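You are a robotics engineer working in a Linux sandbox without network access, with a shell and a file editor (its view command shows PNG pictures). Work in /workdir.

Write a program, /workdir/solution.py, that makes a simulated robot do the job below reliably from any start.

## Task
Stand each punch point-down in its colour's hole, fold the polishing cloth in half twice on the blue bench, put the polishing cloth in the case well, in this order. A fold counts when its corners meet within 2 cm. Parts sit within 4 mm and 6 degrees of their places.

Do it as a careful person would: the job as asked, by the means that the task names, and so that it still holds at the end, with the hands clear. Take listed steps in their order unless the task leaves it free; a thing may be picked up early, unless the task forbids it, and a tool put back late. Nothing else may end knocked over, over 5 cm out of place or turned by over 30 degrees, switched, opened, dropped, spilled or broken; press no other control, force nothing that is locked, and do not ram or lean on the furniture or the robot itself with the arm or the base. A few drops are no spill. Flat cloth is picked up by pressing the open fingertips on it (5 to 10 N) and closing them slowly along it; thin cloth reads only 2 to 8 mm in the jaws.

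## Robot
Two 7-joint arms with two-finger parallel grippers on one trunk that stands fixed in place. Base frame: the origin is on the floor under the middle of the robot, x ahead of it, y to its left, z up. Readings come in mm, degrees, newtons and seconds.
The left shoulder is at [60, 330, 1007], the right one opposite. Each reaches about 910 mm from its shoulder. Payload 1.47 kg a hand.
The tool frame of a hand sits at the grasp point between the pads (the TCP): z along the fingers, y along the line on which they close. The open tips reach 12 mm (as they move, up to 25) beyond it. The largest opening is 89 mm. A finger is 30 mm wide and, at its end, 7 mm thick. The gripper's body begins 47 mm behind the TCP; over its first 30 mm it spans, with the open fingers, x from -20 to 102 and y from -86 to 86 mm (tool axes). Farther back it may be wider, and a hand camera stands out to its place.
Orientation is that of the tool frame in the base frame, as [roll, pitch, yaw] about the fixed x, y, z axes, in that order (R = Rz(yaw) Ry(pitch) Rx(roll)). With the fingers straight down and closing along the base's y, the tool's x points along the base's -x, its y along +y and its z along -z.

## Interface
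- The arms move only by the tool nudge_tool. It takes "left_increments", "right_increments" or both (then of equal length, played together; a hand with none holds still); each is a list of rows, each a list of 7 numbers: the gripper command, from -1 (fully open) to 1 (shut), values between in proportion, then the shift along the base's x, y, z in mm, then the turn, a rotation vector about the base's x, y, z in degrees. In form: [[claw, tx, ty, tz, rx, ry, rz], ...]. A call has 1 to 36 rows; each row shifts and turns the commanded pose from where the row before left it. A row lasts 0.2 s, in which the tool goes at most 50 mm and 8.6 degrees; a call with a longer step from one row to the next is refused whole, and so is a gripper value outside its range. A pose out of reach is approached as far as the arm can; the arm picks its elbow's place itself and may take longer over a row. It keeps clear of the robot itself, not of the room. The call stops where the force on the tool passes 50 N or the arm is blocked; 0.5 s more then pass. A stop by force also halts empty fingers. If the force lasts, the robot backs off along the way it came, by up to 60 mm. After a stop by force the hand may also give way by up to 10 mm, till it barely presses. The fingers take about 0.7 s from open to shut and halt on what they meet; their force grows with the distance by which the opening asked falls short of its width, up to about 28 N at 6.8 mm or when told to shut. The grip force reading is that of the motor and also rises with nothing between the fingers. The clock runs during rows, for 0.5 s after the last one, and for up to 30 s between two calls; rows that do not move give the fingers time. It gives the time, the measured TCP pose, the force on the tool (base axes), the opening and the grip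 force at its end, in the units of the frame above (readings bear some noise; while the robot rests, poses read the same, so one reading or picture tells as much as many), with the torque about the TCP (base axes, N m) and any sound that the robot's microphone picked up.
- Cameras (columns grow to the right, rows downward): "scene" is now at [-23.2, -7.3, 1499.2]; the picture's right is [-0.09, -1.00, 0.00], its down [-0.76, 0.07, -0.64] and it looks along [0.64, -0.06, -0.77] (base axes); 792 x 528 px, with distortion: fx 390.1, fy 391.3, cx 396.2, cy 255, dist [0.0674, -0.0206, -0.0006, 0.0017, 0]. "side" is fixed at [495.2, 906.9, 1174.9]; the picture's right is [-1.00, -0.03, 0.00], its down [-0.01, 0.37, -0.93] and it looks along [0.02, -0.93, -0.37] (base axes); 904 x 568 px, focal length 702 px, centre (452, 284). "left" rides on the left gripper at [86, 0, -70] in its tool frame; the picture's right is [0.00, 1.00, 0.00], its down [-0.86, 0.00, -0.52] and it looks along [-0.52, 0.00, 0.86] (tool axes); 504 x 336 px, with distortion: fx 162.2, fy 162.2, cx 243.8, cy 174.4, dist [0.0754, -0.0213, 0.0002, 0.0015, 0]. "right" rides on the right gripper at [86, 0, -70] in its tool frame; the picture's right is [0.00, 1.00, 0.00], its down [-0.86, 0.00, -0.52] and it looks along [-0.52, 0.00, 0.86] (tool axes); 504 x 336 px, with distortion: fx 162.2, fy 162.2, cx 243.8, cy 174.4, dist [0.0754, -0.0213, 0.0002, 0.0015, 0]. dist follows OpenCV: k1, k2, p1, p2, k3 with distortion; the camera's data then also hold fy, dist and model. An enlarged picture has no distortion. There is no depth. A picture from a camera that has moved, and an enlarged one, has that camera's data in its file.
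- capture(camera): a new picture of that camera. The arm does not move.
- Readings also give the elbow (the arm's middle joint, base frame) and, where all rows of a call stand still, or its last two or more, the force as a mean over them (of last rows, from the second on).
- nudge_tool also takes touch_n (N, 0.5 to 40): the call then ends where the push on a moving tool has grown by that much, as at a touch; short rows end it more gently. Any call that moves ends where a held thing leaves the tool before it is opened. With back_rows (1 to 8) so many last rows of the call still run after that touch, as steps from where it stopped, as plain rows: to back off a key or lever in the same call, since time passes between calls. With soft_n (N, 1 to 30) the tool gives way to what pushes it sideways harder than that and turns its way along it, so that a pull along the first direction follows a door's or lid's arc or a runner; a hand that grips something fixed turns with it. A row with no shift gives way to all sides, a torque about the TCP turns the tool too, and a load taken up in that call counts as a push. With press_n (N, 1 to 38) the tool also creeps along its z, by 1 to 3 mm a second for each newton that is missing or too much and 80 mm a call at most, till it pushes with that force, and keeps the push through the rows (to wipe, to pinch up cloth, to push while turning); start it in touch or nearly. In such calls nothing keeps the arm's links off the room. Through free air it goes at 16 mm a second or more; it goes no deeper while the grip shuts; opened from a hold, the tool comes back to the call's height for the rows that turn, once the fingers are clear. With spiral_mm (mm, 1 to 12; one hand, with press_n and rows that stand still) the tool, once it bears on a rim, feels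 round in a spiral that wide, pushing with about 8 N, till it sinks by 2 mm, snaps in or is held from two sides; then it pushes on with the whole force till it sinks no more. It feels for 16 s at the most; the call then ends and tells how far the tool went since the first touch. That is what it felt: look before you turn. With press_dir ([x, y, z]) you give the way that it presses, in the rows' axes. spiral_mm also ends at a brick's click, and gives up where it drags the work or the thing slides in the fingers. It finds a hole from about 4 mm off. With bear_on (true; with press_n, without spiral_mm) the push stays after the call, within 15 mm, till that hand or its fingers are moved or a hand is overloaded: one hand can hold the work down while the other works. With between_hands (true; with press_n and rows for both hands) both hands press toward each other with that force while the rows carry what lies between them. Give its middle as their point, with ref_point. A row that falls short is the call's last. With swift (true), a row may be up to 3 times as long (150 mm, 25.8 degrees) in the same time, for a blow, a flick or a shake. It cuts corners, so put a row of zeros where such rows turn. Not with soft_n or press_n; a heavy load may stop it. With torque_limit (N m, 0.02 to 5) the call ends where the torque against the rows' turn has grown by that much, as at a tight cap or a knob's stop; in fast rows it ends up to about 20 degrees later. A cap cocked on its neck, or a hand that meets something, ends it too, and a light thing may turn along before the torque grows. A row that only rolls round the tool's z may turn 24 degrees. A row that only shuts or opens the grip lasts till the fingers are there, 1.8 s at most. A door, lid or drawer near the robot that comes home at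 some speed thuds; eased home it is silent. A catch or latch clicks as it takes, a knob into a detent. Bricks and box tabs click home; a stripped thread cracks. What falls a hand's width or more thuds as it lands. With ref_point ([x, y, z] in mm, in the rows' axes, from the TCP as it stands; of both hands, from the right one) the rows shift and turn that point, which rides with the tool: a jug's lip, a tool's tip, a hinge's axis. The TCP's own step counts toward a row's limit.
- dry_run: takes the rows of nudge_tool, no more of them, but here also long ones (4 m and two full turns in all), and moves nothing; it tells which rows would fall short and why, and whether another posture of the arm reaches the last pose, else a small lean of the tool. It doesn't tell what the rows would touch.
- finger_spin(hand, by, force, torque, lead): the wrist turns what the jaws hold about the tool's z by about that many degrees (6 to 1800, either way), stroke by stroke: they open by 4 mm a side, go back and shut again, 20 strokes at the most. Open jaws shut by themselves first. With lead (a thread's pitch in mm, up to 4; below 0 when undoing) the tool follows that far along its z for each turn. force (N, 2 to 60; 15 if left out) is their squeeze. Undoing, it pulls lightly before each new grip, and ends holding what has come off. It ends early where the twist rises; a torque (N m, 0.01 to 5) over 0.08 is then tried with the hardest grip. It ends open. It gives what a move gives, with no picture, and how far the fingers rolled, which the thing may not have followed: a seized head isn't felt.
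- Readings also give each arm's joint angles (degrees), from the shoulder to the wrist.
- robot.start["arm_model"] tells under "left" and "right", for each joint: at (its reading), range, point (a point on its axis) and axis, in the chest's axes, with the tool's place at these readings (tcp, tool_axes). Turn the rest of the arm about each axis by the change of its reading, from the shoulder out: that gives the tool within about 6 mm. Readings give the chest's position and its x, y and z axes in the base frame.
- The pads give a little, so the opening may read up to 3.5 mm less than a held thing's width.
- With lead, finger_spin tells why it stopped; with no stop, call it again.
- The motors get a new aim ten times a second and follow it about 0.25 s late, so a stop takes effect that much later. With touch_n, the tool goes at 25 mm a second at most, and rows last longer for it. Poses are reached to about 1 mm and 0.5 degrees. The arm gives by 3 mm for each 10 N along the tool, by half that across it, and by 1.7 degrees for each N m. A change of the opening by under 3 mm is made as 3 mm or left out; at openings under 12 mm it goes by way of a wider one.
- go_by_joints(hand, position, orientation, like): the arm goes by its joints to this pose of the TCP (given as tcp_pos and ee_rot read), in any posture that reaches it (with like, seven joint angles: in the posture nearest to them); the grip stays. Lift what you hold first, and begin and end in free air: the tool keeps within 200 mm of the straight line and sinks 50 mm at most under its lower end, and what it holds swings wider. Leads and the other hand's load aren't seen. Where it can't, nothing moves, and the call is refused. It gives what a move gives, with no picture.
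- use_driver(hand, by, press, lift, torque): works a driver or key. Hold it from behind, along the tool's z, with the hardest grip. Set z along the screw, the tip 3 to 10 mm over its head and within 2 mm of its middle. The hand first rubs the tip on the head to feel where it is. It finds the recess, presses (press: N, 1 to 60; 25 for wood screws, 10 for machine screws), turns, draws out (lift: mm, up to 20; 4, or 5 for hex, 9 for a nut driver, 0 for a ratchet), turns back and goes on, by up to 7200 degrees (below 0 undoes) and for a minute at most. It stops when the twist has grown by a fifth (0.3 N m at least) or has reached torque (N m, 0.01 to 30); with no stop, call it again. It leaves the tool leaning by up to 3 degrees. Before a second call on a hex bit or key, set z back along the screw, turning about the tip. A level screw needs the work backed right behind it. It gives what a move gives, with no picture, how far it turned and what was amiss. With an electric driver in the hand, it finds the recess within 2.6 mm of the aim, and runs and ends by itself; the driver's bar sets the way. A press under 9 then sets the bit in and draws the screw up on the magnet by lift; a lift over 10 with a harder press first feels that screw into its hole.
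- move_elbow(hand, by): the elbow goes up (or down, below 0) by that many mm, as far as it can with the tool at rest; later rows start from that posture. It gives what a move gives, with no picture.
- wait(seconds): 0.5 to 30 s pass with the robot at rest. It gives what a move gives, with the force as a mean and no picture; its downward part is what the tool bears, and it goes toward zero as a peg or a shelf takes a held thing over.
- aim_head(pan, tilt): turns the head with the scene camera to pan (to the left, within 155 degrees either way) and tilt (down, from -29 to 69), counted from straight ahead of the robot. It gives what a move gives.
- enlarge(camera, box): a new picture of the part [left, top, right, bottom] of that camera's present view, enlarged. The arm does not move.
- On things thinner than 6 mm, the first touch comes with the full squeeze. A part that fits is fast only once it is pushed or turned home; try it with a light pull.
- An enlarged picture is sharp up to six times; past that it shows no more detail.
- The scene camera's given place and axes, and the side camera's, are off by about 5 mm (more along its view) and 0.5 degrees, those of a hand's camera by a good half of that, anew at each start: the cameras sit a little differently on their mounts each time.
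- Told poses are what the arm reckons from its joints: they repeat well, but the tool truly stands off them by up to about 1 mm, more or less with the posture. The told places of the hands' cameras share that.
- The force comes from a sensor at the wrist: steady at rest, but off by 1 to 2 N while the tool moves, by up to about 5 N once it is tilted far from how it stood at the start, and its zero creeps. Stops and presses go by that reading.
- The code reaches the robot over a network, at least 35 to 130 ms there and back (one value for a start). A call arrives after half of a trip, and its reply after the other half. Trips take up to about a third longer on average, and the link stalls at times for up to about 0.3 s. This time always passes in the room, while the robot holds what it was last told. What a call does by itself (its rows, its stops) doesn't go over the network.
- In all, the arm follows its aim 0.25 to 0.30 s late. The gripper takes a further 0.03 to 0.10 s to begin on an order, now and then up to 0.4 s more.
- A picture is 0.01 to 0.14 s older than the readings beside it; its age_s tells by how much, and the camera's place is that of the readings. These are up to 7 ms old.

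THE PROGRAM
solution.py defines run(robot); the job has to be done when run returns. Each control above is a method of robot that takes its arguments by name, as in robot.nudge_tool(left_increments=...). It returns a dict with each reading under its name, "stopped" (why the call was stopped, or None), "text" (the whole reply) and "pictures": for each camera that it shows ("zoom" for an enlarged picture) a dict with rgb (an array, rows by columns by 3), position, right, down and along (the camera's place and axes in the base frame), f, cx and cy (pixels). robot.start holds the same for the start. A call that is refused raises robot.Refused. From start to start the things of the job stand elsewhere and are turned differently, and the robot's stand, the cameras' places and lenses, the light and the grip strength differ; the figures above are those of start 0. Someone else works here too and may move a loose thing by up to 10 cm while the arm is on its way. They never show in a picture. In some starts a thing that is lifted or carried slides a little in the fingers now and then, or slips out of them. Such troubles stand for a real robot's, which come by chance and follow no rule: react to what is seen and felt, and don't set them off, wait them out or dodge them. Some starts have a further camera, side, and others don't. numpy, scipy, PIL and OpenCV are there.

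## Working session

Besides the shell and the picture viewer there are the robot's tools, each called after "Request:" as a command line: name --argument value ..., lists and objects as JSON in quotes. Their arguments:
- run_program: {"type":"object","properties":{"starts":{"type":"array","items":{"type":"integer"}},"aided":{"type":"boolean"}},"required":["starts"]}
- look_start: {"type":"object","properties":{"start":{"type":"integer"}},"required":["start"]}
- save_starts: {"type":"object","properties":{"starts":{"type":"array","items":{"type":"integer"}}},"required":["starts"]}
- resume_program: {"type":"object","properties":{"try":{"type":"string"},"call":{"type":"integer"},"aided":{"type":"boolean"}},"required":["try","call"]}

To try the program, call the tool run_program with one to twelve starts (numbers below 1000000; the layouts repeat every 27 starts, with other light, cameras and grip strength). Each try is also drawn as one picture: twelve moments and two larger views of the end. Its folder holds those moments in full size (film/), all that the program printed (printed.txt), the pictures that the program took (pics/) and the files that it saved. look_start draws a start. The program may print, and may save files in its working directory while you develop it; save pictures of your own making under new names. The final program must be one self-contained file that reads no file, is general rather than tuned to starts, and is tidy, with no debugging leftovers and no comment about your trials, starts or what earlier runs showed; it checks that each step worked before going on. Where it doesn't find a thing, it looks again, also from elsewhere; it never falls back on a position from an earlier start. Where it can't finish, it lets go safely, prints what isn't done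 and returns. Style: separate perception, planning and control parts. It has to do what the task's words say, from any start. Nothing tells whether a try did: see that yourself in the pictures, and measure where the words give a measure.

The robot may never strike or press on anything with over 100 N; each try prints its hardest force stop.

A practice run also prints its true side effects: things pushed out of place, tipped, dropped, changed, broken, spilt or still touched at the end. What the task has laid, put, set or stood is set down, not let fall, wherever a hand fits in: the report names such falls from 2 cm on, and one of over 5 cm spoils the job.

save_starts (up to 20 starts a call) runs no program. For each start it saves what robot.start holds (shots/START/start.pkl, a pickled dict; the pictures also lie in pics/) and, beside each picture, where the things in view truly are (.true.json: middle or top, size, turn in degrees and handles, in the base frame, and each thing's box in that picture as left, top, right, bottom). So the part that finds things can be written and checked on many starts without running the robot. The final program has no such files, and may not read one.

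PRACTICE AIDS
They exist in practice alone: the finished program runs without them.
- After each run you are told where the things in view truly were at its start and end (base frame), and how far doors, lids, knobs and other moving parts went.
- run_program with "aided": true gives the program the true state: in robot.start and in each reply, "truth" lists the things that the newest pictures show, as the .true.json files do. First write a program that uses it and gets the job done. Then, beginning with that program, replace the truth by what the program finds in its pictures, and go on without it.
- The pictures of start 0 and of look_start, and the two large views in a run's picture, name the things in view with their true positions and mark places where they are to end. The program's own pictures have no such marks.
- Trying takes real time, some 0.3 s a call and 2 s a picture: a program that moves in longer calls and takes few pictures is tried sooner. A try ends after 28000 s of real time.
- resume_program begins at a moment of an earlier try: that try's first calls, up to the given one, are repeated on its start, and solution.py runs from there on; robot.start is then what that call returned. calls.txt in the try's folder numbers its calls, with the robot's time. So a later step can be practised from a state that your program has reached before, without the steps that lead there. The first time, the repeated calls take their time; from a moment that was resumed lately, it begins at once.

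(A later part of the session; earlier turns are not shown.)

```bash
cd /workdir; cat src/60*.py src/62*.py src/68*.py
```

```text
# ----------------------------------------------------------------------------------------------
# Control
# ----------------------------------------------------------------------------------------------

class Failed(Exception):
    """A step of the job could not be done."""


def jaw_command(opening):
    return float(np.clip(1 - 2 * opening / OPEN, -1, 1))


def swing(hand, start, goal):
    """The turn from start to goal as (change of yaw, change of lean); the yaw goes the way round
    that keeps the wrist within its range."""
    yaws = [nearest(yaw_of(pose.R), azimuth(hand, pose.p), 360) for pose in (start, goal)]
    lean = turn("z", -yaws[1]) @ goal.R @ (turn("z", -yaws[0]) @ start.R).T
    return yaws[1] - yaws[0], Rotation.from_matrix(lean).as_rotvec(degrees=True)


def rows_needed(hand, start, goal, step):
    yaw, lean = swing(hand, start, goal)
    return int(max(1, np.ceil(length(goal.p - start.p) / step), np.ceil(np.hypot(yaw, length(lean)) / 8)))


def increments(hand, start, goal, count):
    yaw, lean = swing(hand, start, goal)
    first = yaw_of(start.R)
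    axes = [turn("z", first + yaw * s) @ Rotation.from_rotvec(lean * s, degrees=True).as_matrix()
            @ turn("z", -first) @ start.R for s in np.linspace(0, 1, count + 1)]
    return [[*(goal.p - start.p) / count, *Rotation.from_matrix(b @ a.T).as_rotvec(degrees=True)]
            for a, b in zip(axes, axes[1:])]


class Rig:
    """The robot's controls, in terms of poses, openings and pictures."""

    STILL = [0.0] * 6

    def __init__(self, robot):
        self.robot = robot
        self.state = robot.start
        self.opening = {hand: OPEN for hand in SHOULDER}
        self.mount_error = {hand: np.zeros(6) for hand in SHOULDER}
        self.wide = {}

    def pose(self, hand):
        R = Rotation.from_euler("xyz", self.state[f"{hand}_ee_rot"], degrees=True).as_matrix()
        return Pose(np.array(self.state[f"{hand}_tcp_pos"], float), R)

    def force(self, hand):
        return np.array(self.state[f"{hand}_contact_force"], float)

    def width(self, hand):
        return self.state[f"{hand}_gripper_width"]

    def squeeze(self, hand):
        return self.state[f"{hand}_finger_force"]

    def play(self, rows, **options):
        """Runs rows of [opening, shift, turn] for one or both hands; tells why it stopped, if it did."""
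        count = max(map(len, rows.values()))
        for first in range(0, count, 36):
            part = {hand: own[first:first + 36] for hand, own in rows.items()}
            self.opening.update({hand: own[-1][0] for hand, own in part.items()})
            self.state = self.robot.nudge_tool(**options, **{
                f"{hand}_increments": [[jaw_command(row[0]), *map(float, row[1:])] for row in own]
                for hand, own in part.items()})
            if self.state["stopped"]:
                break
        return self.state["stopped"]

    def move(self, ways, step=48.0, **options):
        """Takes each hand through its list of poses, leg by leg together."""
        rows = {hand: [] for hand in ways}
        at = {hand: self.pose(hand) for hand in ways}
        for leg in range(max(map(len, ways.values()))):
            goal = {hand: way[min(leg, len(way) - 1)] for hand, way in ways.items()}
            count = max(rows_needed(hand, at[hand], goal[hand], step) for hand in ways)
            for hand in ways:
                rows[hand] += [[self.opening[hand], *row] for row in increments(hand, at[hand], goal[hand], count)]
            at = goal
        return self.play(rows, **options)

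    def go(self, hand, *poses, opening=None, **options):
        if opening is not None:
            self.opening[hand] = opening
        return self.move({hand: poses}, **options)

    def arrived(self, hand, pose, within=8.0):
        return length(self.pose(hand).p - pose.p) < within

    def can_go(self, hand, *poses):
        """Whether the arm would get through these poses."""
        rows = []
        for start, goal in zip((self.pose(hand), *poses), poses):
            rows += [[0.0, *map(float, row)]
                     for row in increments(hand, start, goal, -(-rows_needed(hand, start, goal, 150) // 3))]
        try:
            return "every row is in reach" in self.robot.dry_run(**{f"{hand}_increments": rows})["text"]
        except self.robot.Refused:
            return False

    def holds_punch(self, hand):
        return self.opening[hand] == 0 and 1.5 < self.width(hand) < 16

    def raised(self, hand, by):
        pose = self.pose(hand)
        return Pose(pose.p + [0, 0, by], pose.R)

    def jaws(self, hands, *openings, **options):
        return self.play({hand: [[opening, *self.STILL] for opening in openings] for hand in hands}, **options)

    def rest(self, hand, pose):
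        """Goes by the joints, which also unwinds the arm into its usual posture."""
        angles = Rotation.from_matrix(pose.R).as_euler("xyz", degrees=True)
        try:
            self.state = self.robot.go_by_joints(hand=hand, position=pose.p.tolist(), orientation=angles.tolist(),
                                                 like=[0, -10, 0, 100, 0, 90, 0])
        except self.robot.Refused:
            self.go(hand, pose)

    def _picture(self, camera, data):
        picture = Picture(data)
        return picture.shifted(self.mount_error[camera]) if camera in SHOULDER else picture

    def capture(self, camera):
        data = self.robot.capture(camera=camera)["pictures"][camera]
        self.wide[camera] = Picture(data), self.pose(camera) if camera in SHOULDER else None
        return self._picture(camera, data)

    def look(self, camera, points):
        """An enlarged picture that just holds these points."""
        if camera not in self.wide:
            self.capture(camera)
        wide, then = self.wide[camera]
        if then is not None:
            now = self.pose(camera)
            points = (points - now.p) @ now.R @ then.R.T + then.p
        box = [int(round(edge)) for edge in wide.frame(points)]
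        return self._picture(camera, self.robot.enlarge(camera=camera, box=box)["pictures"]["zoom"])


PARK = {LEFT: Pose(np.array([330.0, 560.0, 1100.0]), pointing_down(20)),
        RIGHT: Pose(np.array([330.0, -560.0, 1100.0]), pointing_down(-20))}
WORK_AREA = np.array([620.0, -120.0])


class Bench:
    """What is known about the things on the bench, and the looks that keep it up to date."""

    def __init__(self, rig):
        self.rig = rig
        self.case = None
        self.rack = None
        self.placed = []        # the punches that stand in their holes
        self.strays = {}        # those that have dropped into a wrong hole, and where
        self.edge = None
        self.cloth = None

    def travel(self, hand, goal, opening=None):
        """Up to the travel height, across, and down to the goal; tells whether the hand got there."""
        rig = self.rig
        for attempt in range(3):
            if attempt == 2:
                rig.go(hand, aloft(hand, rig.pose(hand), 50))
                rig.rest(hand, aloft(hand, goal, 50))
            low = [pose for pose in (rig.pose(hand), goal) if tip_of(pose)[2] < TRAVEL_HEIGHT - 1]
            stopped = rig.go(hand, *[aloft(hand, pose) for pose in low], goal, opening=opening)
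            if rig.arrived(hand, goal) or (stopped and "force" in stopped):
                break
            note("travel short", hand, rig.pose(hand).p - goal.p, [l for l in rig.state["text"].split("\n") if "reach" in l] if not stopped else stopped[:70])
        return rig.arrived(hand, goal)

    def park(self, hand):
        if not self.rig.arrived(hand, PARK[hand]):
            self.rig.go(hand, aloft(hand, self.rig.pose(hand), 60))
            self.rig.rest(hand, PARK[hand])

    def give_way(self, hand):
        """Takes the other hand out of this one's way."""
        self.park(LEFT if hand == RIGHT else RIGHT)

    def standing(self):
        return {**self.rack.punches, **self.strays, **{colour: self.case.hole(colour) for colour in self.placed}}

    def look_from_above(self, hand, xy, radius, height=450.0, aside=(0, 0), yaw=None, opening=OPEN):
        """A picture of the bench round xy, from a camera that stands over it or that far aside."""
        yaw = azimuth(hand, xy) if yaw is None else yaw
        target = at_height(np.asarray(xy)[:2] + aside - 0.26 * height * unit(yaw), BENCH_Z)
        self.travel(hand, viewpoint(hand, target, height, yaw, 15), opening)
        return self.rig.look(hand, circle(xy, radius, BENCH_Z))

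    def overviews(self, hand):
        """Wide pictures of the bench from one place after another."""
        self.park(hand)
        yield self.rig.capture("scene")
        side = 1 if hand == LEFT else -1
        for y in (150, 400, -50):
            target = np.array([620, side * y, BENCH_Z])
            self.travel(hand, viewpoint(hand, target, 450, azimuth(hand, target), 30))
            yield self.rig.capture(hand)

    def search(self, hand, find, confirm, what):
        """Looks for a thing from afar until a close look confirms the place."""
        for picture in self.overviews(hand):
            guess = find(picture)
            found = None if guess is None else confirm(guess)
            if found is not None:
                return found
        raise Failed(f"the {what} is nowhere to be seen")

    def view_rings(self, hand, swivel, pitch):
        """(picture, case) from a close look at the rings, or None."""
        case = self.case
        self.travel(hand, viewpoint(hand, at_height(case.middle, HOLE_TOP), 270,
                                    azimuth(hand, case.middle) + swivel, pitch))
        picture = self.rig.look(hand, np.concatenate([circle(case.hole(COLOURS[end]), 30, HOLE_TOP) for end in (0, -1)]))
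        found = find_case(picture, case, 40)
        return None if found is None else (picture, found)

    def view_case(self, hand, guess):
        """The case as seen from over its well, whence punches hide no rings; or None."""
        for _ in range(2):
            picture = self.look_from_above(hand, guess.place([0, -94]), 200, 400, -50 * guess.axes[1], opening=None)
            spotted = spot_case(picture, guess.well, 130)
            if spotted is None or length(spotted.middle - guess.middle) < 40:
                break
            guess = spotted
        return spotted and find_case(picture, spotted, 12)

    def locate_case(self, hand):
        seen = self.case and self.view_case(hand, self.case)
        self.case = seen or self.search(hand, lambda picture: spot_case(picture, WORK_AREA, 380),
                                        lambda guess: self.view_case(hand, guess), "case")
        note("case", self.case.middle, self.case.angle)

    def calibrate(self, hand):
        """Measures how the hand's camera sits on its mount, from three looks at the rings."""
        for _ in range(3):
            sightings = [self.view_rings(hand, swivel, pitch) for swivel, pitch in ((-80, 0), (0, 30), (80, 0))]
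            if all(sightings) and np.ptp([case.middle for _, case in sightings], axis=0).max() < 15:
                error, self.case = mount_error(sightings)
                self.rig.mount_error[hand] += error
                note("mount", hand, error)
                return
            self.locate_case(hand)

    def survey(self):
        """Finds the case and the bench's edge, and calibrates both hands' cameras."""
        for hand in (LEFT, RIGHT):
            self.give_way(hand)
            self.locate_case(hand)
            self.calibrate(hand)
            if hand == LEFT:
                self.locate_edge()

    def view_rack(self, middle, angle, margin=30.0):
        """The rack and its punches from a close look at its side, or None."""
        wanted = [colour for colour in COLOURS if colour not in self.placed]
        target = at_height(middle, HOLE_TOP + 35)
        self.travel(RIGHT, viewpoint(RIGHT, target, 290, nearest(angle, azimuth(RIGHT, middle), 180) + 90, 0),
                    opening=OPEN)
        return find_rack(self.rig.look(RIGHT, circle(middle, 140 + margin, target[2])), middle, margin + 20, wanted)

    def locate_rack(self):
        seen = self.rack and self.view_rack(self.rack.middle, self.rack.angle, margin=110)
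        self.rack = seen or self.search(RIGHT, lambda picture: locate_rack(picture, WORK_AREA - [0, 100], 330),
                                        lambda guess: self.view_rack(*guess, margin=50), "rack")
        note("rack", self.rack.middle, self.rack.angle, len(self.rack.punches))

    def view_well(self, hand):
        """The outline of the cloth in the case, or None."""
        well = at_height(self.case.well, HOLE_FLOOR)
        self.travel(hand, viewpoint(hand, well, 380, azimuth(hand, well), 25), opening=OPEN)
        return find_cloth_in_case(self.rig.look(hand, circle(well, 200, HOLE_FLOOR)), self.case)

    def check_holes(self, colours):
        """Finds out, from one side of the row and then the other, in which holes these punches stand."""
        self.locate_case(RIGHT)
        target, found = at_height(self.case.middle, HOLE_TOP + 35), {}
        for across in (90, -90):
            along = nearest(self.case.angle, azimuth(RIGHT, target), 180)
            self.travel(RIGHT, viewpoint(RIGHT, target, 290, along + across, 0), opening=OPEN)
            picture = self.rig.look(RIGHT, circle(target, 170, target[2]))
            taken = {*found.values(), *(set(self.placed) - set(colours))}
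            found.update(punches_in_holes(picture, [colour for colour in colours if colour not in found],
                                          {hole: self.case.hole(hole) for hole in COLOURS if hole not in taken}))
            if len(found) == len(colours):
                break
        self.placed = [colour for colour in COLOURS
                       if found.get(colour) == colour or colour in self.placed and colour not in colours]
        self.strays = {colour: self.case.hole(hole) for colour, hole in found.items() if hole != colour}
        note("holes", len(self.placed), self.strays)

    def locate_fallen(self, colour, near):
        """Looks for a fallen punch near a place, and then ever farther off."""
        grid = pattern_grid(130, 650, 260).reshape(-1, 2) + [[(self.edge + 900) / 2, 0]]
        places = [np.asarray(near)[:2]] + sorted((xy + [dx, 0] for xy in grid for dx in (-130, 130)),
                                                 key=lambda xy: length(xy - near[:2]))
        for place in places:
            hand = RIGHT if place[1] < 150 else LEFT
            self.give_way(hand)
            for fit in spot_fallen(self.look_from_above(hand, place, 240, 420), colour, place, 300):
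                middle = fit[:2] + 30 * unit(fit[3])
                punch = find_fallen([self.look_from_above(hand, middle, 100, 320, aside * unit(fit[3] + 60))
                                     for aside in (0, 85, -85)], colour, fit)
                if punch is not None:
                    return punch
        raise Failed(f"the {colour} punch has fallen and is nowhere to be seen")

    def locate_edge(self):
        y = self.case.left_end + 300
        guess = find_bench_edge(self.rig.capture("scene"), [350, y - 300], 220)
        for x in ([] if guess is None else [guess + 20]) + [300, 450]:
            self.edge = find_bench_edge(self.look_from_above(LEFT, [x + 60, y], 170, yaw=0), [x, y], 100)
            if self.edge is not None:
                return
        raise Failed("the bench's edge is nowhere to be seen")

    def view_cloth(self, around, radius=250.0):
        """The cloth's outline from above, or None; looks again if it lies off the middle of the picture."""
        for _ in range(3):
            cloth = find_cloth(self.look_from_above(LEFT, around, radius, yaw=0), around, radius + 60, self.case)
            if cloth is None or np.abs(cloth.points - around).max() < radius - 5:
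                break
            around, radius = cloth.centre, 250.0
        return cloth

    def locate_cloth(self, around=None, radius=250.0):
        seen = None if around is None else self.view_cloth(np.asarray(around, float), radius)
        self.cloth = seen or self.search(LEFT, lambda picture: find_cloth(picture, [620, 300], 560, self.case),
                                         lambda guess: self.view_cloth(guess.centre), "cloth")
        note("cloth", self.cloth.centre)
        return self.cloth


class Rescue:
    """Picks up a punch that has fallen and stands it in the rack again."""

    def __init__(self, rig, bench):
        self.rig, self.bench = rig, bench

    def do(self, colour, near):
        rig, bench = self.rig, self.bench
        for _ in range(6):
            punch = bench.locate_fallen(colour, near)
            flat = laid_flat(colour, punch, bench.case, bench.rack)
            note("lies", colour, punch.head, punch.axis * 10, flat is not None)
            plan = flat and self.plan_stand(colour, flat)
            if not plan:
                near = self.fetch(colour, flat or punch)
            elif self.stand(colour, flat, *plan):
                return
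            else:
                near = tip_of(rig.pose(RIGHT))
        raise Failed(f"the {colour} punch has fallen and could not be stood up")

    def grips(self, hand, colour, punch, shapes):
        bench = self.bench
        return side_grips(hand, colour, punch, bench.case, bench.rack, bench.standing(), shapes)

    def plan_stand(self, colour, punch):
        """(grip, hole, yaw, height) for taking it by the head and turning it upright, if the arm can."""
        bench = self.bench
        for grip in self.grips(RIGHT, colour, punch, HEAD_GRIP_SHAPES)[:3]:
            hold = hold_of(grip, punch)
            for hole, yaw, top in rack_stands(hold, colour, bench.case, bench.rack, bench.standing())[:12]:
                if self.rig.can_go(RIGHT, aloft(RIGHT, grip), grip, aloft(RIGHT, grip),
                                   hold.pose(hole, SWING_HEIGHT, yaw), hold.pose(hole, top, yaw)):
                    note(" stand", hold, hole, yaw, top - head_height(colour))
                    return grip, hole, yaw, top
        return None

    def take(self, hand, grip, punch):
        """Comes down round the punch, shuts the jaws and lifts; returns the hold, or None."""
        rig = self.rig
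        if not self.bench.travel(hand, backed(grip, 50), SIDE_OPENING):
            return None
        rig.go(hand, backed(grip, 16))
        rig.go(hand, backed(grip, -1), touch_n=5)
        hold = hold_of(rig.pose(hand), punch)
        note(" take", rig.pose(hand).p - grip.p, rig.force(hand))
        if rig.arrived(hand, grip, 4):
            rig.jaws([hand], 0)
        rig.go(hand, rig.raised(hand, 30), aloft(hand, grip), step=25)
        note(" took", rig.width(hand))
        return hold if rig.holds_punch(hand) else None

    def lay_down(self, hand, hold):
        """Lays the held punch flat in the open; returns where."""
        rig, bench = self.rig, self.bench
        pose = plan_lay_down(hand, hold, bench.case, bench.rack, bench.edge)
        if pose is None:
            raise Failed("there is no room to lay a fallen punch down")
        bench.travel(hand, Pose(pose.p + [0, 0, 20], pose.R))
        if rig.holds_punch(hand):
            rig.go(hand, pose, touch_n=4)
            rig.jaws([hand], 16, 16, 30)
        where = tip_of(rig.pose(hand))
        rig.go(hand, rig.raised(hand, 40))
        return where

    def fetch(self, colour, punch):
        """Moves the punch to where it is easier to get at; returns about where it then lies."""
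        for hand in (RIGHT, LEFT):
            for grip in self.grips(hand, colour, punch, any_grip_shapes(colour))[:1]:
                self.bench.give_way(hand)
                hold = self.take(hand, grip, punch)
                note(" fetch", hand, hold)
                return tip_of(self.rig.pose(hand)) if hold is None else self.lay_down(hand, hold)
        raise Failed(f"the {colour} punch has fallen where no hand can get at it")

    def stand(self, colour, punch, grip, hole, yaw, top):
        """Turns the punch upright and feels for the hole with its point; tells whether it went in."""
        rig = self.rig
        self.bench.give_way(RIGHT)
        hold = self.take(RIGHT, grip, punch)
        if hold is None:
            return False
        level = HOLE_TOP + PUNCH_LENGTH[colour]
        rig.go(RIGHT, hold.pose(hole, SWING_HEIGHT, yaw), hold.pose(hole, level + 12, yaw), step=30)
        note(" upright", colour)
        for off in (0, 3, -3, 6, -6, 9, -9, 12, -12):
            if not rig.holds_punch(RIGHT):
                return False
            xy = hole + off * unit(yaw)
            rig.go(RIGHT, hold.pose(xy, level + 8, yaw))
            rig.go(RIGHT, hold.pose(xy, top, yaw), touch_n=5)
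            short = rig.pose(RIGHT).p[2] - hold.pose(xy, top, yaw).p[2]
            note(" tap", off, level - top - short, rig.force(RIGHT))
            if level - top - short > 15:
                rig.jaws([RIGHT], SIDE_OPENING, SIDE_OPENING)
                rig.go(RIGHT, backed(rig.pose(RIGHT), 40), backed(rig.raised(RIGHT, 80), 40))
                return True
            rig.go(RIGHT, hold.pose(xy, level + 8, yaw))
        rig.go(RIGHT, hold.pose(hole, SWING_HEIGHT, yaw))
        self.lay_down(RIGHT, hold)
        return False
```

```bash
cd /workdir; cat src/70*.py src/72*.py src/74*.py src/90*.py; cat build.sh dev/head.py dev/all.py dev/ed.py
```

```text
class PunchJob:
    """Moves the punches from the rack into their holes, longest first, with the right hand."""

    APPROACH_OPENING = 30.0

    def __init__(self, rig, bench):
        self.rig, self.bench = rig, bench

    def do(self):
        bench, tries = self.bench, dict.fromkeys(COLOURS, 0)
        bench.locate_rack()
        while len(bench.placed) < len(COLOURS):
            colour = max(bench.strays or set(COLOURS) - set(bench.placed), key=PUNCH_LENGTH.get)
            tries[colour] += 1
            if tries[colour] > 6:
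                raise Failed(f"the {colour} punch does not stand in its hole")
            if self.transfer(colour):
                bench.placed.append(colour)
            else:
                self.recover(colour)
            if len(bench.placed) == len(COLOURS):
                bench.check_holes(COLOURS)

    def recover(self, colour):
        """After a mishap, sees to it that the punch stands in some hole, and that its place is known."""
        rig, bench = self.rig, self.bench
        if self.holding():
            self.set_down()
        near = tip_of(rig.pose(RIGHT))
        bench.locate_rack()
        if colour not in bench.rack.punches:
            bench.check_holes([colour])
            if colour not in bench.standing():
                Rescue(rig, bench).do(colour, near)
                bench.give_way(RIGHT)
                bench.locate_rack()

    def set_down(self):
        """Lowers a punch that will not go into its hole onto the well's floor, where it cannot roll away."""
        rig = self.rig
        above = leaning(RIGHT, self.bench.case.well, SWING_HEIGHT - BENCH_Z - 40, rig.pose(RIGHT).R)
        rig.go(RIGHT, rig.raised(RIGHT, above.p[2] - rig.pose(RIGHT).p[2]), above, Pose(above.p - [0, 0, 130], above.R))
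        rig.go(RIGHT, rig.raised(RIGHT, -90), touch_n=5)
        rig.jaws([RIGHT], 40)

    def holding(self):
        return self.rig.holds_punch(RIGHT)

    def transfer(self, colour):
        bench = self.bench
        row = Rack(bench.case.middle, bench.case.angle, bench.standing()) if bench.strays else bench.rack
        if colour not in row.punches:
            return False
        hold = plan_hold(colour, row, bench.case, bench.placed)
        if hold is None:
            raise Failed(f"the {colour} punch or its hole is out of reach")
        note(colour, hold)
        return self.pick(colour, hold, row) and self.place(colour, hold)

    def see_punch(self, colour, xy, reach):
        points = np.r_[circle(xy, 16 + reach, head_height(colour)), circle(xy, 16 + reach, HOLE_TOP)]
        return find_punch(self.rig.look(RIGHT, points), colour, xy, reach)

    def pick(self, colour, hold, rack):
        rig, top = self.rig, head_height(colour)
        yaw = yaw_at_rack(hold, colour, rack)[1]
        self.bench.travel(RIGHT, hold.pose(rack.punches[colour], top + hold.depth + 15, yaw),
                          opening=self.APPROACH_OPENING)
        xy = self.see_punch(colour, rack.punches[colour], 7)
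        note(" hover", None if xy is None else xy - rack.punches[colour])
        if xy is None:
            return False
        grasp = hold.pose(xy, top, yaw)
        rig.go(RIGHT, hold.pose(xy, top + hold.depth + 5, yaw), grasp, touch_n=8)
        if not rig.arrived(RIGHT, grasp, 3):
            return False
        rig.jaws([RIGHT], 0)
        if not self.holding():
            rig.jaws([RIGHT], FINGER_ROOM)
            return False
        rig.go(RIGHT, hold.pose(xy, CARRY_HEIGHT + PUNCH_LENGTH[colour], yaw), step=25)
        for row in (self.bench.rack.punches, self.bench.strays):
            row.pop(colour, None)
        return self.holding()

    def place(self, colour, hold):
        rig, bench, top = self.rig, self.bench, head_height(colour)
        carried = CARRY_HEIGHT + PUNCH_LENGTH[colour]
        for _ in range(4):
            case = bench.case
            yaw = yaw_at_case(hold, colour, case, bench.placed)[1]
            route = carry_route(hold.axis(rig.pose(RIGHT)), case.hole(colour),
                                [bench.rack[:2], (case.middle, case.angle)], bench.standing().values())
            yaws = [yaw_of(rig.pose(RIGHT).R)] * (len(route) > 2) + [yaw] * len(route)
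            rig.go(RIGHT, *[hold.pose(xy, carried, y) for xy, y in zip(route, yaws)], step=35)
            if not self.holding():
                return False
            hole = find_hole(rig.look(RIGHT, circle(route[-1], 32, HOLE_TOP)), colour, route[-1], 9)
            note(" over", len(route), None if hole is None else hole - route[-1], colour)
            if hole is None:
                bench.locate_case(RIGHT)
                rig.go(RIGHT, hold.pose(bench.case.hole(colour), SWING_HEIGHT, yaw))
            elif self.insert(hold, hole, top, yaw):
                rig.jaws([RIGHT], FINGER_ROOM)
                rig.go(RIGHT, hold.pose(hole, top + hold.depth + 25, yaw), step=30)
                bench.case = Case(case.middle + hole - route[-1], case.angle)
                seen = self.see_punch(colour, hole, 5)
                note(" done", None if seen is None else seen - hole, colour)
                return seen is not None
            else:
                rig.go(RIGHT, hold.pose(hole, carried, yaw), step=25)
        return False

    def insert(self, hold, xy, top, yaw):
        """Lowers the punch by feel until it stands on the floor of the hole."""
        rig = self.rig
        seated = hold.pose(xy, top, yaw)
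        rig.go(RIGHT, hold.pose(xy, top + HOLE_TOP - HOLE_FLOOR + 10, yaw))
        free, aim = rig.force(RIGHT), seated.p - [0, 0, 3]
        for attempt in range(5):
            before = rig.pose(RIGHT).p[2]
            touched = rig.go(RIGHT, Pose(aim, seated.R), touch_n=7)
            above, push = rig.pose(RIGHT).p[2] - seated.p[2], rig.force(RIGHT) - free
            note(" insert", round(above, 1), push)
            stuck = before - rig.pose(RIGHT).p[2] < 2
            if not self.holding():
                return False
            if not touched or above < 4 or (stuck and above < 22):
                return True
            if stuck:
                rig.go(RIGHT, rig.raised(RIGHT, 2))
                rig.jaws([RIGHT], 0, 0, press_n=8, press_dir=DOWN, spiral_mm=4 + 2 * attempt)
                note(" spiral", rig.state["text"][:300])
                aim[:2] = rig.pose(RIGHT).p[:2]
            else:
                aim[:2] += np.clip(0.3 * push[:2], -1.5, 1.5)
        return False


PIN_FORCE = 25.0            # enough to hold cloth that catches on the bench's edge


class Handling:
    """The ways in which the hands take hold of cloth."""

    def __init__(self, rig):
        self.rig = rig

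    def press(self, poses, force, opening):
        """Sets the fingertips down on the cloth."""
        rig = self.rig
        rig.opening.update(dict.fromkeys(poses, opening))
        rig.move({hand: [with_tips_at(pose, opening, height) for height in (70, 16, 5)]
                  for hand, pose in poses.items()})
        rig.jaws(poses, *[opening] * 3, press_n=force, press_dir=DOWN)

    def lift(self, hands, by=70.0):
        ways = {hand: [self.rig.raised(hand, by)] for hand in hands}
        for _ in range(3):
            if not self.rig.move(ways):
                break

    def drag(self, hand, way, force):
        """Takes the pressing fingertips along the way; tells whether they came to its end."""
        rig, opening = self.rig, self.rig.opening[hand]
        level = min(tip_height(rig.pose(hand), opening), 10)
        way = [with_tips_at(pose, opening, level) for pose in way]
        rig.go(hand, *way, step=32, press_n=force, press_dir=DOWN)
        return rig.arrived(hand, way[-1], 25)

    def slide(self, hand, way):
        """Moves the cloth under two fingertips from the first pose through the others."""
        self.press({hand: way[0]}, 5.5, SHOVE_OPENING)
        self.drag(hand, way[1:], 5.5)
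        self.lift([hand])

    def hang(self, off, back):
        """Pins a corner and takes it along both ways. The pin is not lifted while the cloth hangs from it."""
        self.press({LEFT: off[0]}, PIN_FORCE, 0)
        self.drag(LEFT, off[1:], PIN_FORCE)
        for _ in range(3):
            if self.drag(LEFT, [pose for pose in back if pose.p[0] > self.rig.pose(LEFT).p[0]] or back[-1:], PIN_FORCE):
                break
        self.lift([LEFT])

    def dab(self, xy, yaw):
        """Presses a crease flat under two fingertips."""
        self.press({LEFT: pitched(LEFT, xy, 0, nearest(yaw, azimuth(LEFT, xy), 180))}, 18, SHOVE_OPENING)
        self.lift([LEFT], 30)

    def iron(self, way):
        """Wipes a corner flat."""
        rig = self.rig
        rig.go(LEFT, *way[:3], opening=0, step=20)
        rig.jaws([LEFT], 0, 0, 0, press_n=6, press_dir=DOWN)
        self.drag(LEFT, way[3:], 6)
        self.lift([LEFT], 45)

    def holds(self, hand):
        return 1.0 < self.rig.width(hand) < 25

    def squeeze(self, hands):
        """Shuts the jaws anew where they have not taken a firm hold."""
        for hand in hands:
            if self.rig.squeeze(hand) < 15:
                self.rig.jaws([hand], self.rig.width(hand) + 5, 0)
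        note(" hold", *[(self.rig.width(hand), self.rig.squeeze(hand)) for hand in hands])
        return all(map(self.holds, hands))

    def pinch(self, poses):
        """Gathers flat cloth between the pressing fingertips."""
        rig = self.rig
        self.press(poses, 6, PINCH_OPENING)
        openings = np.linspace(PINCH_OPENING, RIDGE_WIDTH, 10)
        swung = np.maximum(np.diff(tip_reach(openings)), 0)
        rig.play({hand: [[opening, *(pose.R @ [0.4 * (-1) ** i, 0, -out]), 0, 0, 0]
                         for i, (opening, out) in enumerate(zip(openings[1:], swung))]
                  for hand, pose in poses.items()}, press_n=6, press_dir=DOWN)
        rig.play({hand: [[opening, 0, 0, up, 0, 0, 0] for opening, up in ((RIDGE_WIDTH, 2.5), (0, 0.5), (0, 0.5))]
                  for hand in poses})
        return self.squeeze(poses)

    def scoop(self, hand, way):
        """Takes cloth that juts over the bench's edge by its faces."""
        rig = self.rig
        rig.go(hand, *[pose for _, pose in way[:3]], opening=way[0][0], step=35)
        if not rig.arrived(hand, way[2][1], 5):
            return False
        poses = [rig.pose(hand)] + [pose for _, pose in way[3:]]
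        rows = [[opening, *(to.p - at.p), 0, 0, 0] for (opening, _), at, to in zip(way[3:], poses, poses[1:])]
        rig.play({hand: rows[:-1] + [[0, *rows[-1][1:]], [0, *rig.STILL]]})
        return self.squeeze([hand])

    def release(self, hands, opening=50.0):
        """Opens the jaws and draws them back along the fingers."""
        rig = self.rig
        rig.jaws(hands, opening / 2, opening)
        rig.move({hand: [Pose(rig.pose(hand).p - 35 * rig.pose(hand).R[:, 2], rig.pose(hand).R)] for hand in hands})
        self.lift(hands, 45)


class ClothJob:
    """Spreads the cloth out, folds it twice and lays it in the well."""

    def __init__(self, rig, bench):
        self.rig, self.bench, self.hands = rig, bench, Handling(rig)
        self.folds = 0          # how many folds have been made, if the outline bears them out
        self.crease = None      # the way that the first crease faces
        self.hung = False

    def do(self):
        """Takes the step that the cloth's present shape calls for, until it lies in the well."""
        bench = self.bench
        bench.locate_cloth()
        for _ in range(9):
            if self.folds == 2 and is_folded(bench.cloth, 2):
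                if self.stow():
                    return
            elif self.folds and is_folded(bench.cloth, 1):
                self.fold_again()
            elif is_flat(bench.cloth):
                self.fold_once()
            else:
                self.hang()
        raise Failed("the cloth is not folded and in the well")

    def shove(self, goal, by=0.0, radius=250.0):
        """Slides the cloth as a whole, so that its middle comes to the goal."""
        bench = self.bench
        way = plan_shove(bench.cloth.centre, np.asarray(goal, float), by, case_points(bench.case))
        if way is None:
            raise Failed("the cloth lies where no hand can get at it")
        self.hands.slide(LEFT, way)
        if self.crease is not None:
            self.crease += by
        return bench.locate_cloth(goal, radius)

    def hang(self):
        """Hangs the cloth off the bench by a corner and draws it back up."""
        bench, cloth = self.bench, self.bench.cloth
        corner, lane = choose_corner(cloth, self.hung), plan_lane(bench.case, bench.edge)
        outward = bearing(corner.point - cloth.centre)
        behind = ((cloth.centre - cloth.points) @ unit(outward)).max()
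        goal = np.array([bench.edge + behind - 25, lane])
        expected = goal + [length(corner.point - cloth.centre), 0]
        corner = min(self.shove(goal, -outward).corners, key=lambda k: k.doubt + 0.5 * length(k.point - expected))
        note("corner", corner.point, corner.inward, corner.doubt)
        self.hands.hang(*plan_hang(corner, bench.edge, lane))
        self.folds, self.crease, self.hung = min(self.folds, 1), None, True
        bench.locate_cloth([bench.edge, lane] + DRAWN_TO)

    def iron(self):
        """Wipes the corners of the flat cloth, since one that curls would be folded over."""
        bench, cloth = self.bench, self.bench.cloth
        outwards = cloth.box(FOLD_ANGLE).angle + np.array([225, 135, 45, -45])
        ways = [iron_way(cloth.extreme(outward), outward) for outward in outwards]
        for way in ways:
            if room(LEFT, way, 0, case_points(bench.case)) > 10 and bench.travel(LEFT, way[0], 0):
                self.hands.iron(way)
        bench.locate_cloth(cloth.centre)

    def fold_once(self):
        """Both hands lift the cloth by its middle line and lay the hanging halves down together."""
        rig, bench, hands = self.rig, self.bench, self.hands
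        self.iron()
        centre, angle, span = middle_line(bench.cloth, bench.cloth.box(FOLD_ANGLE).angle)
        ways = plan_tent(centre, angle, span, case_points(bench.case), 6)
        if ways is None:
            return self.shove([bench.edge, plan_lane(bench.case, bench.edge)] + DRAWN_TO, FOLD_ANGLE - angle)
        note("tent", centre, angle, np.array([lean_of(pose.R) for pose in ways[RIGHT]]))
        self.hung = False
        hover = {hand: with_tips_at(way[0], PINCH_OPENING, 70) for hand, way in ways.items()}
        rig.rest(LEFT, aloft(LEFT, hover[LEFT], 60))
        if all(bench.travel(hand, hover[hand], PINCH_OPENING) for hand in (RIGHT, LEFT)):
            if hands.pinch({hand: way[0] for hand, way in ways.items()}):
                rig.move({hand: way[1:] for hand, way in ways.items()}, step=25)
            hands.release(ways)
        rig.go(LEFT, aloft(LEFT, rig.pose(LEFT), 60))
        bench.park(RIGHT)
        self.folds, self.crease = 1, bench.locate_cloth(centre).box(angle).angle

    def offer(self, lane):
        """Squares the folded cloth up to the bench's edge, with its near side jutting over it."""
        box = self.bench.cloth.box()
        goal = [self.bench.edge - GRIP_GAP - GRIP_DEPTH + box.size[0] / 2, lane]
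        return self.shove(goal, -box.angle, box.size.max() / 2 + 60).box()

    def fold_again(self):
        """The left hand takes one end of the strip at the bench's edge and turns it over like a page."""
        rig, bench, hands = self.rig, self.bench, self.hands
        self.hung = False
        strip = self.shove([bench.edge + 170, EDGE_LANE[LEFT]], -bench.cloth.lengthwise().angle).box()
        if self.crease is not None:
            outward = nearest(strip.angle + 90, self.crease, 180)
            for along in (85, -85):
                hands.dab(strip.centre + along * unit(strip.angle) + (strip.size[1] / 2 - 12) * unit(outward), outward)
            strip = bench.locate_cloth(strip.centre, 200).box()
        whole = sum(far_side(bench.cloth, strip.centre, strip.angle + end) for end in (0, 180))
        strip = self.offer(EDGE_LANE[LEFT])
        grip, heading = grip_spot(strip, bench.edge), strip.angle
        ahead = far_side(bench.cloth, grip, heading)
        held = whole - ahead
        if hands.scoop(LEFT, scoop_way(LEFT, grip, heading, 4)):
            rig.go(LEFT, *page_turn(grip, heading, ahead - held)[:3], step=25)
            end = grip + (ahead - 30) * unit(heading)
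            seen = find_cloth(rig.look(LEFT, circle(end, 100, BENCH_Z)), end, 90, bench.case)
            drawn = 0 if seen is None else np.clip(far_side(seen, grip, heading) - ahead, -5, 30)
            note(" page", whole, held, float(drawn))
            rig.go(LEFT, *page_turn(grip, heading, ahead + drawn - held)[3:], step=25)
        hands.release([LEFT], 60)
        self.folds = 2
        square = bench.locate_cloth(strip.centre + [70, 0], 160).box()
        hands.dab(square.centre - (square.size[0] / 2 - 12) * unit(square.angle), square.angle)
        bench.locate_cloth(square.centre, 130)

    def stow(self):
        """Takes the square by its last crease and lays it in the well; tells whether it lies there."""
        rig, bench, hands = self.rig, self.bench, self.hands
        hand, way, info = plan_lay(bench.case, bench.edge)
        note("lay", hand, np.array(info))
        if hand == RIGHT:
            self.offer(bench.case.left_end + 130)
        square = self.offer(EDGE_LANE[hand])
        grip = grip_spot(square, bench.edge)
        if hand == RIGHT:
            bench.park(LEFT)
        approach = scoop_way(hand, grip, square.angle, 8)
        bench.travel(hand, approach[0][1])
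        if hands.scoop(hand, approach):
            rig.go(hand, *lift_way(hand, grip, square.angle, 290), step=30)
            rig.go(hand, *way[:2], step=35)
            peek(hand); note("cloth over")
            rig.go(hand, *way[2:], step=18)
        hands.release([hand])
        laid = bench.view_well(hand)
        note("cloth well", bench.case.well, laid and (laid.centre.round(), is_folded(laid, 2)))
        return True


def run(robot):
    rig = Rig(robot)
    bench = Bench(rig)
    try:
        bench.survey()
        PunchJob(rig, bench).do()
        bench.park(RIGHT)
        ClothJob(rig, bench).do()
    except Failed as trouble:
        print("Not done:", trouble)
    for hand in (LEFT, RIGHT):
        bench.park(hand)
#!/bin/bash
cd /workdir
if [ $# = 0 ]; then cat src/*.py > solution.py; else (cat src/*.py | sed 's/^def run(robot):/def real_run(robot):/'; cat dev/head.py; for f in "$@"; do cat dev/$f.py; done) > solution.py; fi
python -m pyflakes solution.py 2>/dev/null; python -m py_compile solution.py


# ---- DEV ----
import pickle, time, sys, re
VERBOSE=False
class Spy:
    def __init__(s, robot):
        s.r=robot; s.Refused=robot.Refused; s.log=[]; s.t0=time.time(); s.tag=''; s.truth={}; s.n=0
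        s.start=robot.start if 'left_tcp_pos' in robot.start else robot.wait(seconds=0.5); s.last=s.start; s.note(robot.start)
    def note(s,r):
        for t in r.get('truth') or []: s.truth[t['name']]=t
    def __getattr__(s,name):
        def call(**k):
            r=getattr(s.r,name)(**k); s.note(r); s.n+=1
            if 'left_tcp_pos' in r:
                s.last=r
                if r['stopped'] and 'touch_n' not in k and 'held thing' not in r['stopped']: print('STOPPED',s.n,r['time_s'],r['stopped'][:150])
            if name in('capture','enlarge'):
                f=sys._getframe(1); names=[]
                while f: names.append(f.f_code.co_name); f=f.f_back
                who=next((n for n in names if n not in('capture','look','call','<listcomp>','<lambda>','look_from_above','view_cloth','locate_cloth','shove','_picture')),'')
                s.log.append(dict(tag=(s.tag or who),n=s.n,cam=k['camera'],pic=list(r['pictures'].values())[0],truth=r.get('truth'),state={a:b for a,b in s.last.items() if a not in('pictures','truth','text','arm_model')}))
            return r
        return call
    def show(s,h,tag=''):
        L=s.last; print(tag,'#%d'%s.n,L['time_s'],h[0],L[h+'_tcp_pos'],'F',L[h+'_contact_force'],'w',L[h+'_gripper_width'],L[h+'_finger_force'])
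    def save(s): pickle.dump(s.log,open('log.pkl','wb'))
def true_case(T):
    c=T['gift case']; return Case(np.array(c['centre'][:2])+94*unit(c['yaw']+90),c['yaw'])
def true_punches(T): return {c:np.array(T[c+' grip punch']['centre'][:2]) for c in COLOURS if c+' grip punch' in T}
def run(robot):
    global S
    S=Spy(robot)
    try: trial(S)
    except Failed as e: print('FAILED',e)
    finally: S.save(); print('sim',S.last['time_s'],'real %.0f'%(time.time()-S.t0),'calls',S.n)
def note(*a):
    out=[]; t=S.truth.get('polishing cloth')
    if a[0].startswith('cloth') and t:
        K=np.array(t['own_corners']); D=sorted(round(length(K[i]-K[j])) for i in range(4) for j in range(i))
        a=a+('| open %.2f top %d'%(t['lies_open'],t['top_z']-740),'d',D if D[0]<30 else [D[0],D[-2],D[-1]], ' '.join('%d,%d,%d'%(k[0],k[1],k[2]-740) for k in K) if D[-1]<60 else [int(k[2]-740) for k in K] if t['lies_open']>.9 or D[0]<30 else '', t['centre'] if 'well' in a[0] else '')
    for x in a:
        if a[0] in (" hover"," insert"," done"," over") and not VERBOSE and not any(v is None for v in a) or a[0] in COLOURS and not VERBOSE: return
        if a[0] in ('lies',' upright') and isinstance(x,str) and x+' grip punch' in S.truth: t=S.truth[x+' grip punch']; out.append('[true %s tilt %s]'%(t['centre'],t['tilt']))
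        if isinstance(x,str) and x in COLOURS and x+' grip punch' in S.truth and a[0]==' over':
            t=S.truth[x+' grip punch']; out.append('true foot %s tilt %s'%(t['foot_top_z'][0],t['tilt']))
        elif isinstance(x,np.ndarray): out.append(str(x.round(1).tolist()))
        elif isinstance(x,float): out.append('%.1f'%x)
        elif isinstance(x,tuple): out.append(re.sub(r'np.float64\((-?\d+\.\d)\d*\)|(\.\d)\d+',r'\1\2',str(x)))
        else: out.append(str(x))
    print('#%d %.0f'%(S.n,S.last['time_s']),*out)
def peek(h):
    L=S.last; S.tag='peek'; p=np.array(L[h+'_tcp_pos']); w=Picture(S.r.start['pictures']['scene']) if 'pictures' in S.r.start and 'scene' in S.r.start['pictures'] else Picture(S.capture(camera='scene')['pictures']['scene'])
    S.enlarge(camera='scene',box=[int(e) for e in w.frame(np.r_[circle(p,90,p[2]),circle(p,170 if p[2]>900 else 90,740)])]); S.tag=''
def trial(S):
    real_run(S)
import re
class F:
    def __init__(s,n):
        import glob; s.p=glob.glob(f'/workdir/src/{n}*.py')[0]; s.t=open(s.p).read()
    def __enter__(s): return s
    def __exit__(s,*a):
        if a[0] is None: open(s.p,'w').write(s.t)
    def sub(s,a,b):
        assert a in s.t,(s.p,a); s.t=s.t.replace(a,b)
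    def get(s,name):
        m=re.search(r'^def %s\(.*?(?=^def |^class |^[A-Z#]|\Z)'%name,s.t,re.S|re.M) or re.search(r'^    def %s\(.*?(?=^    def |^\S|\Z)'%name,s.t,re.S|re.M)
        return m.group(0)
    def put(s,name,new):
        old=s.get(name); tail=old[len(old.rstrip('\n')):]; s.t=s.t.replace(old,new.strip('\n')+tail if new else '')
    def after(s,name,new):
        old=s.get(name); gap='\n\n' if old.startswith(' ') else '\n\n\n'; body=old.rstrip('\n'); s.t=s.t.replace(old,body+gap+new.strip('\n')+old[len(body):])
```

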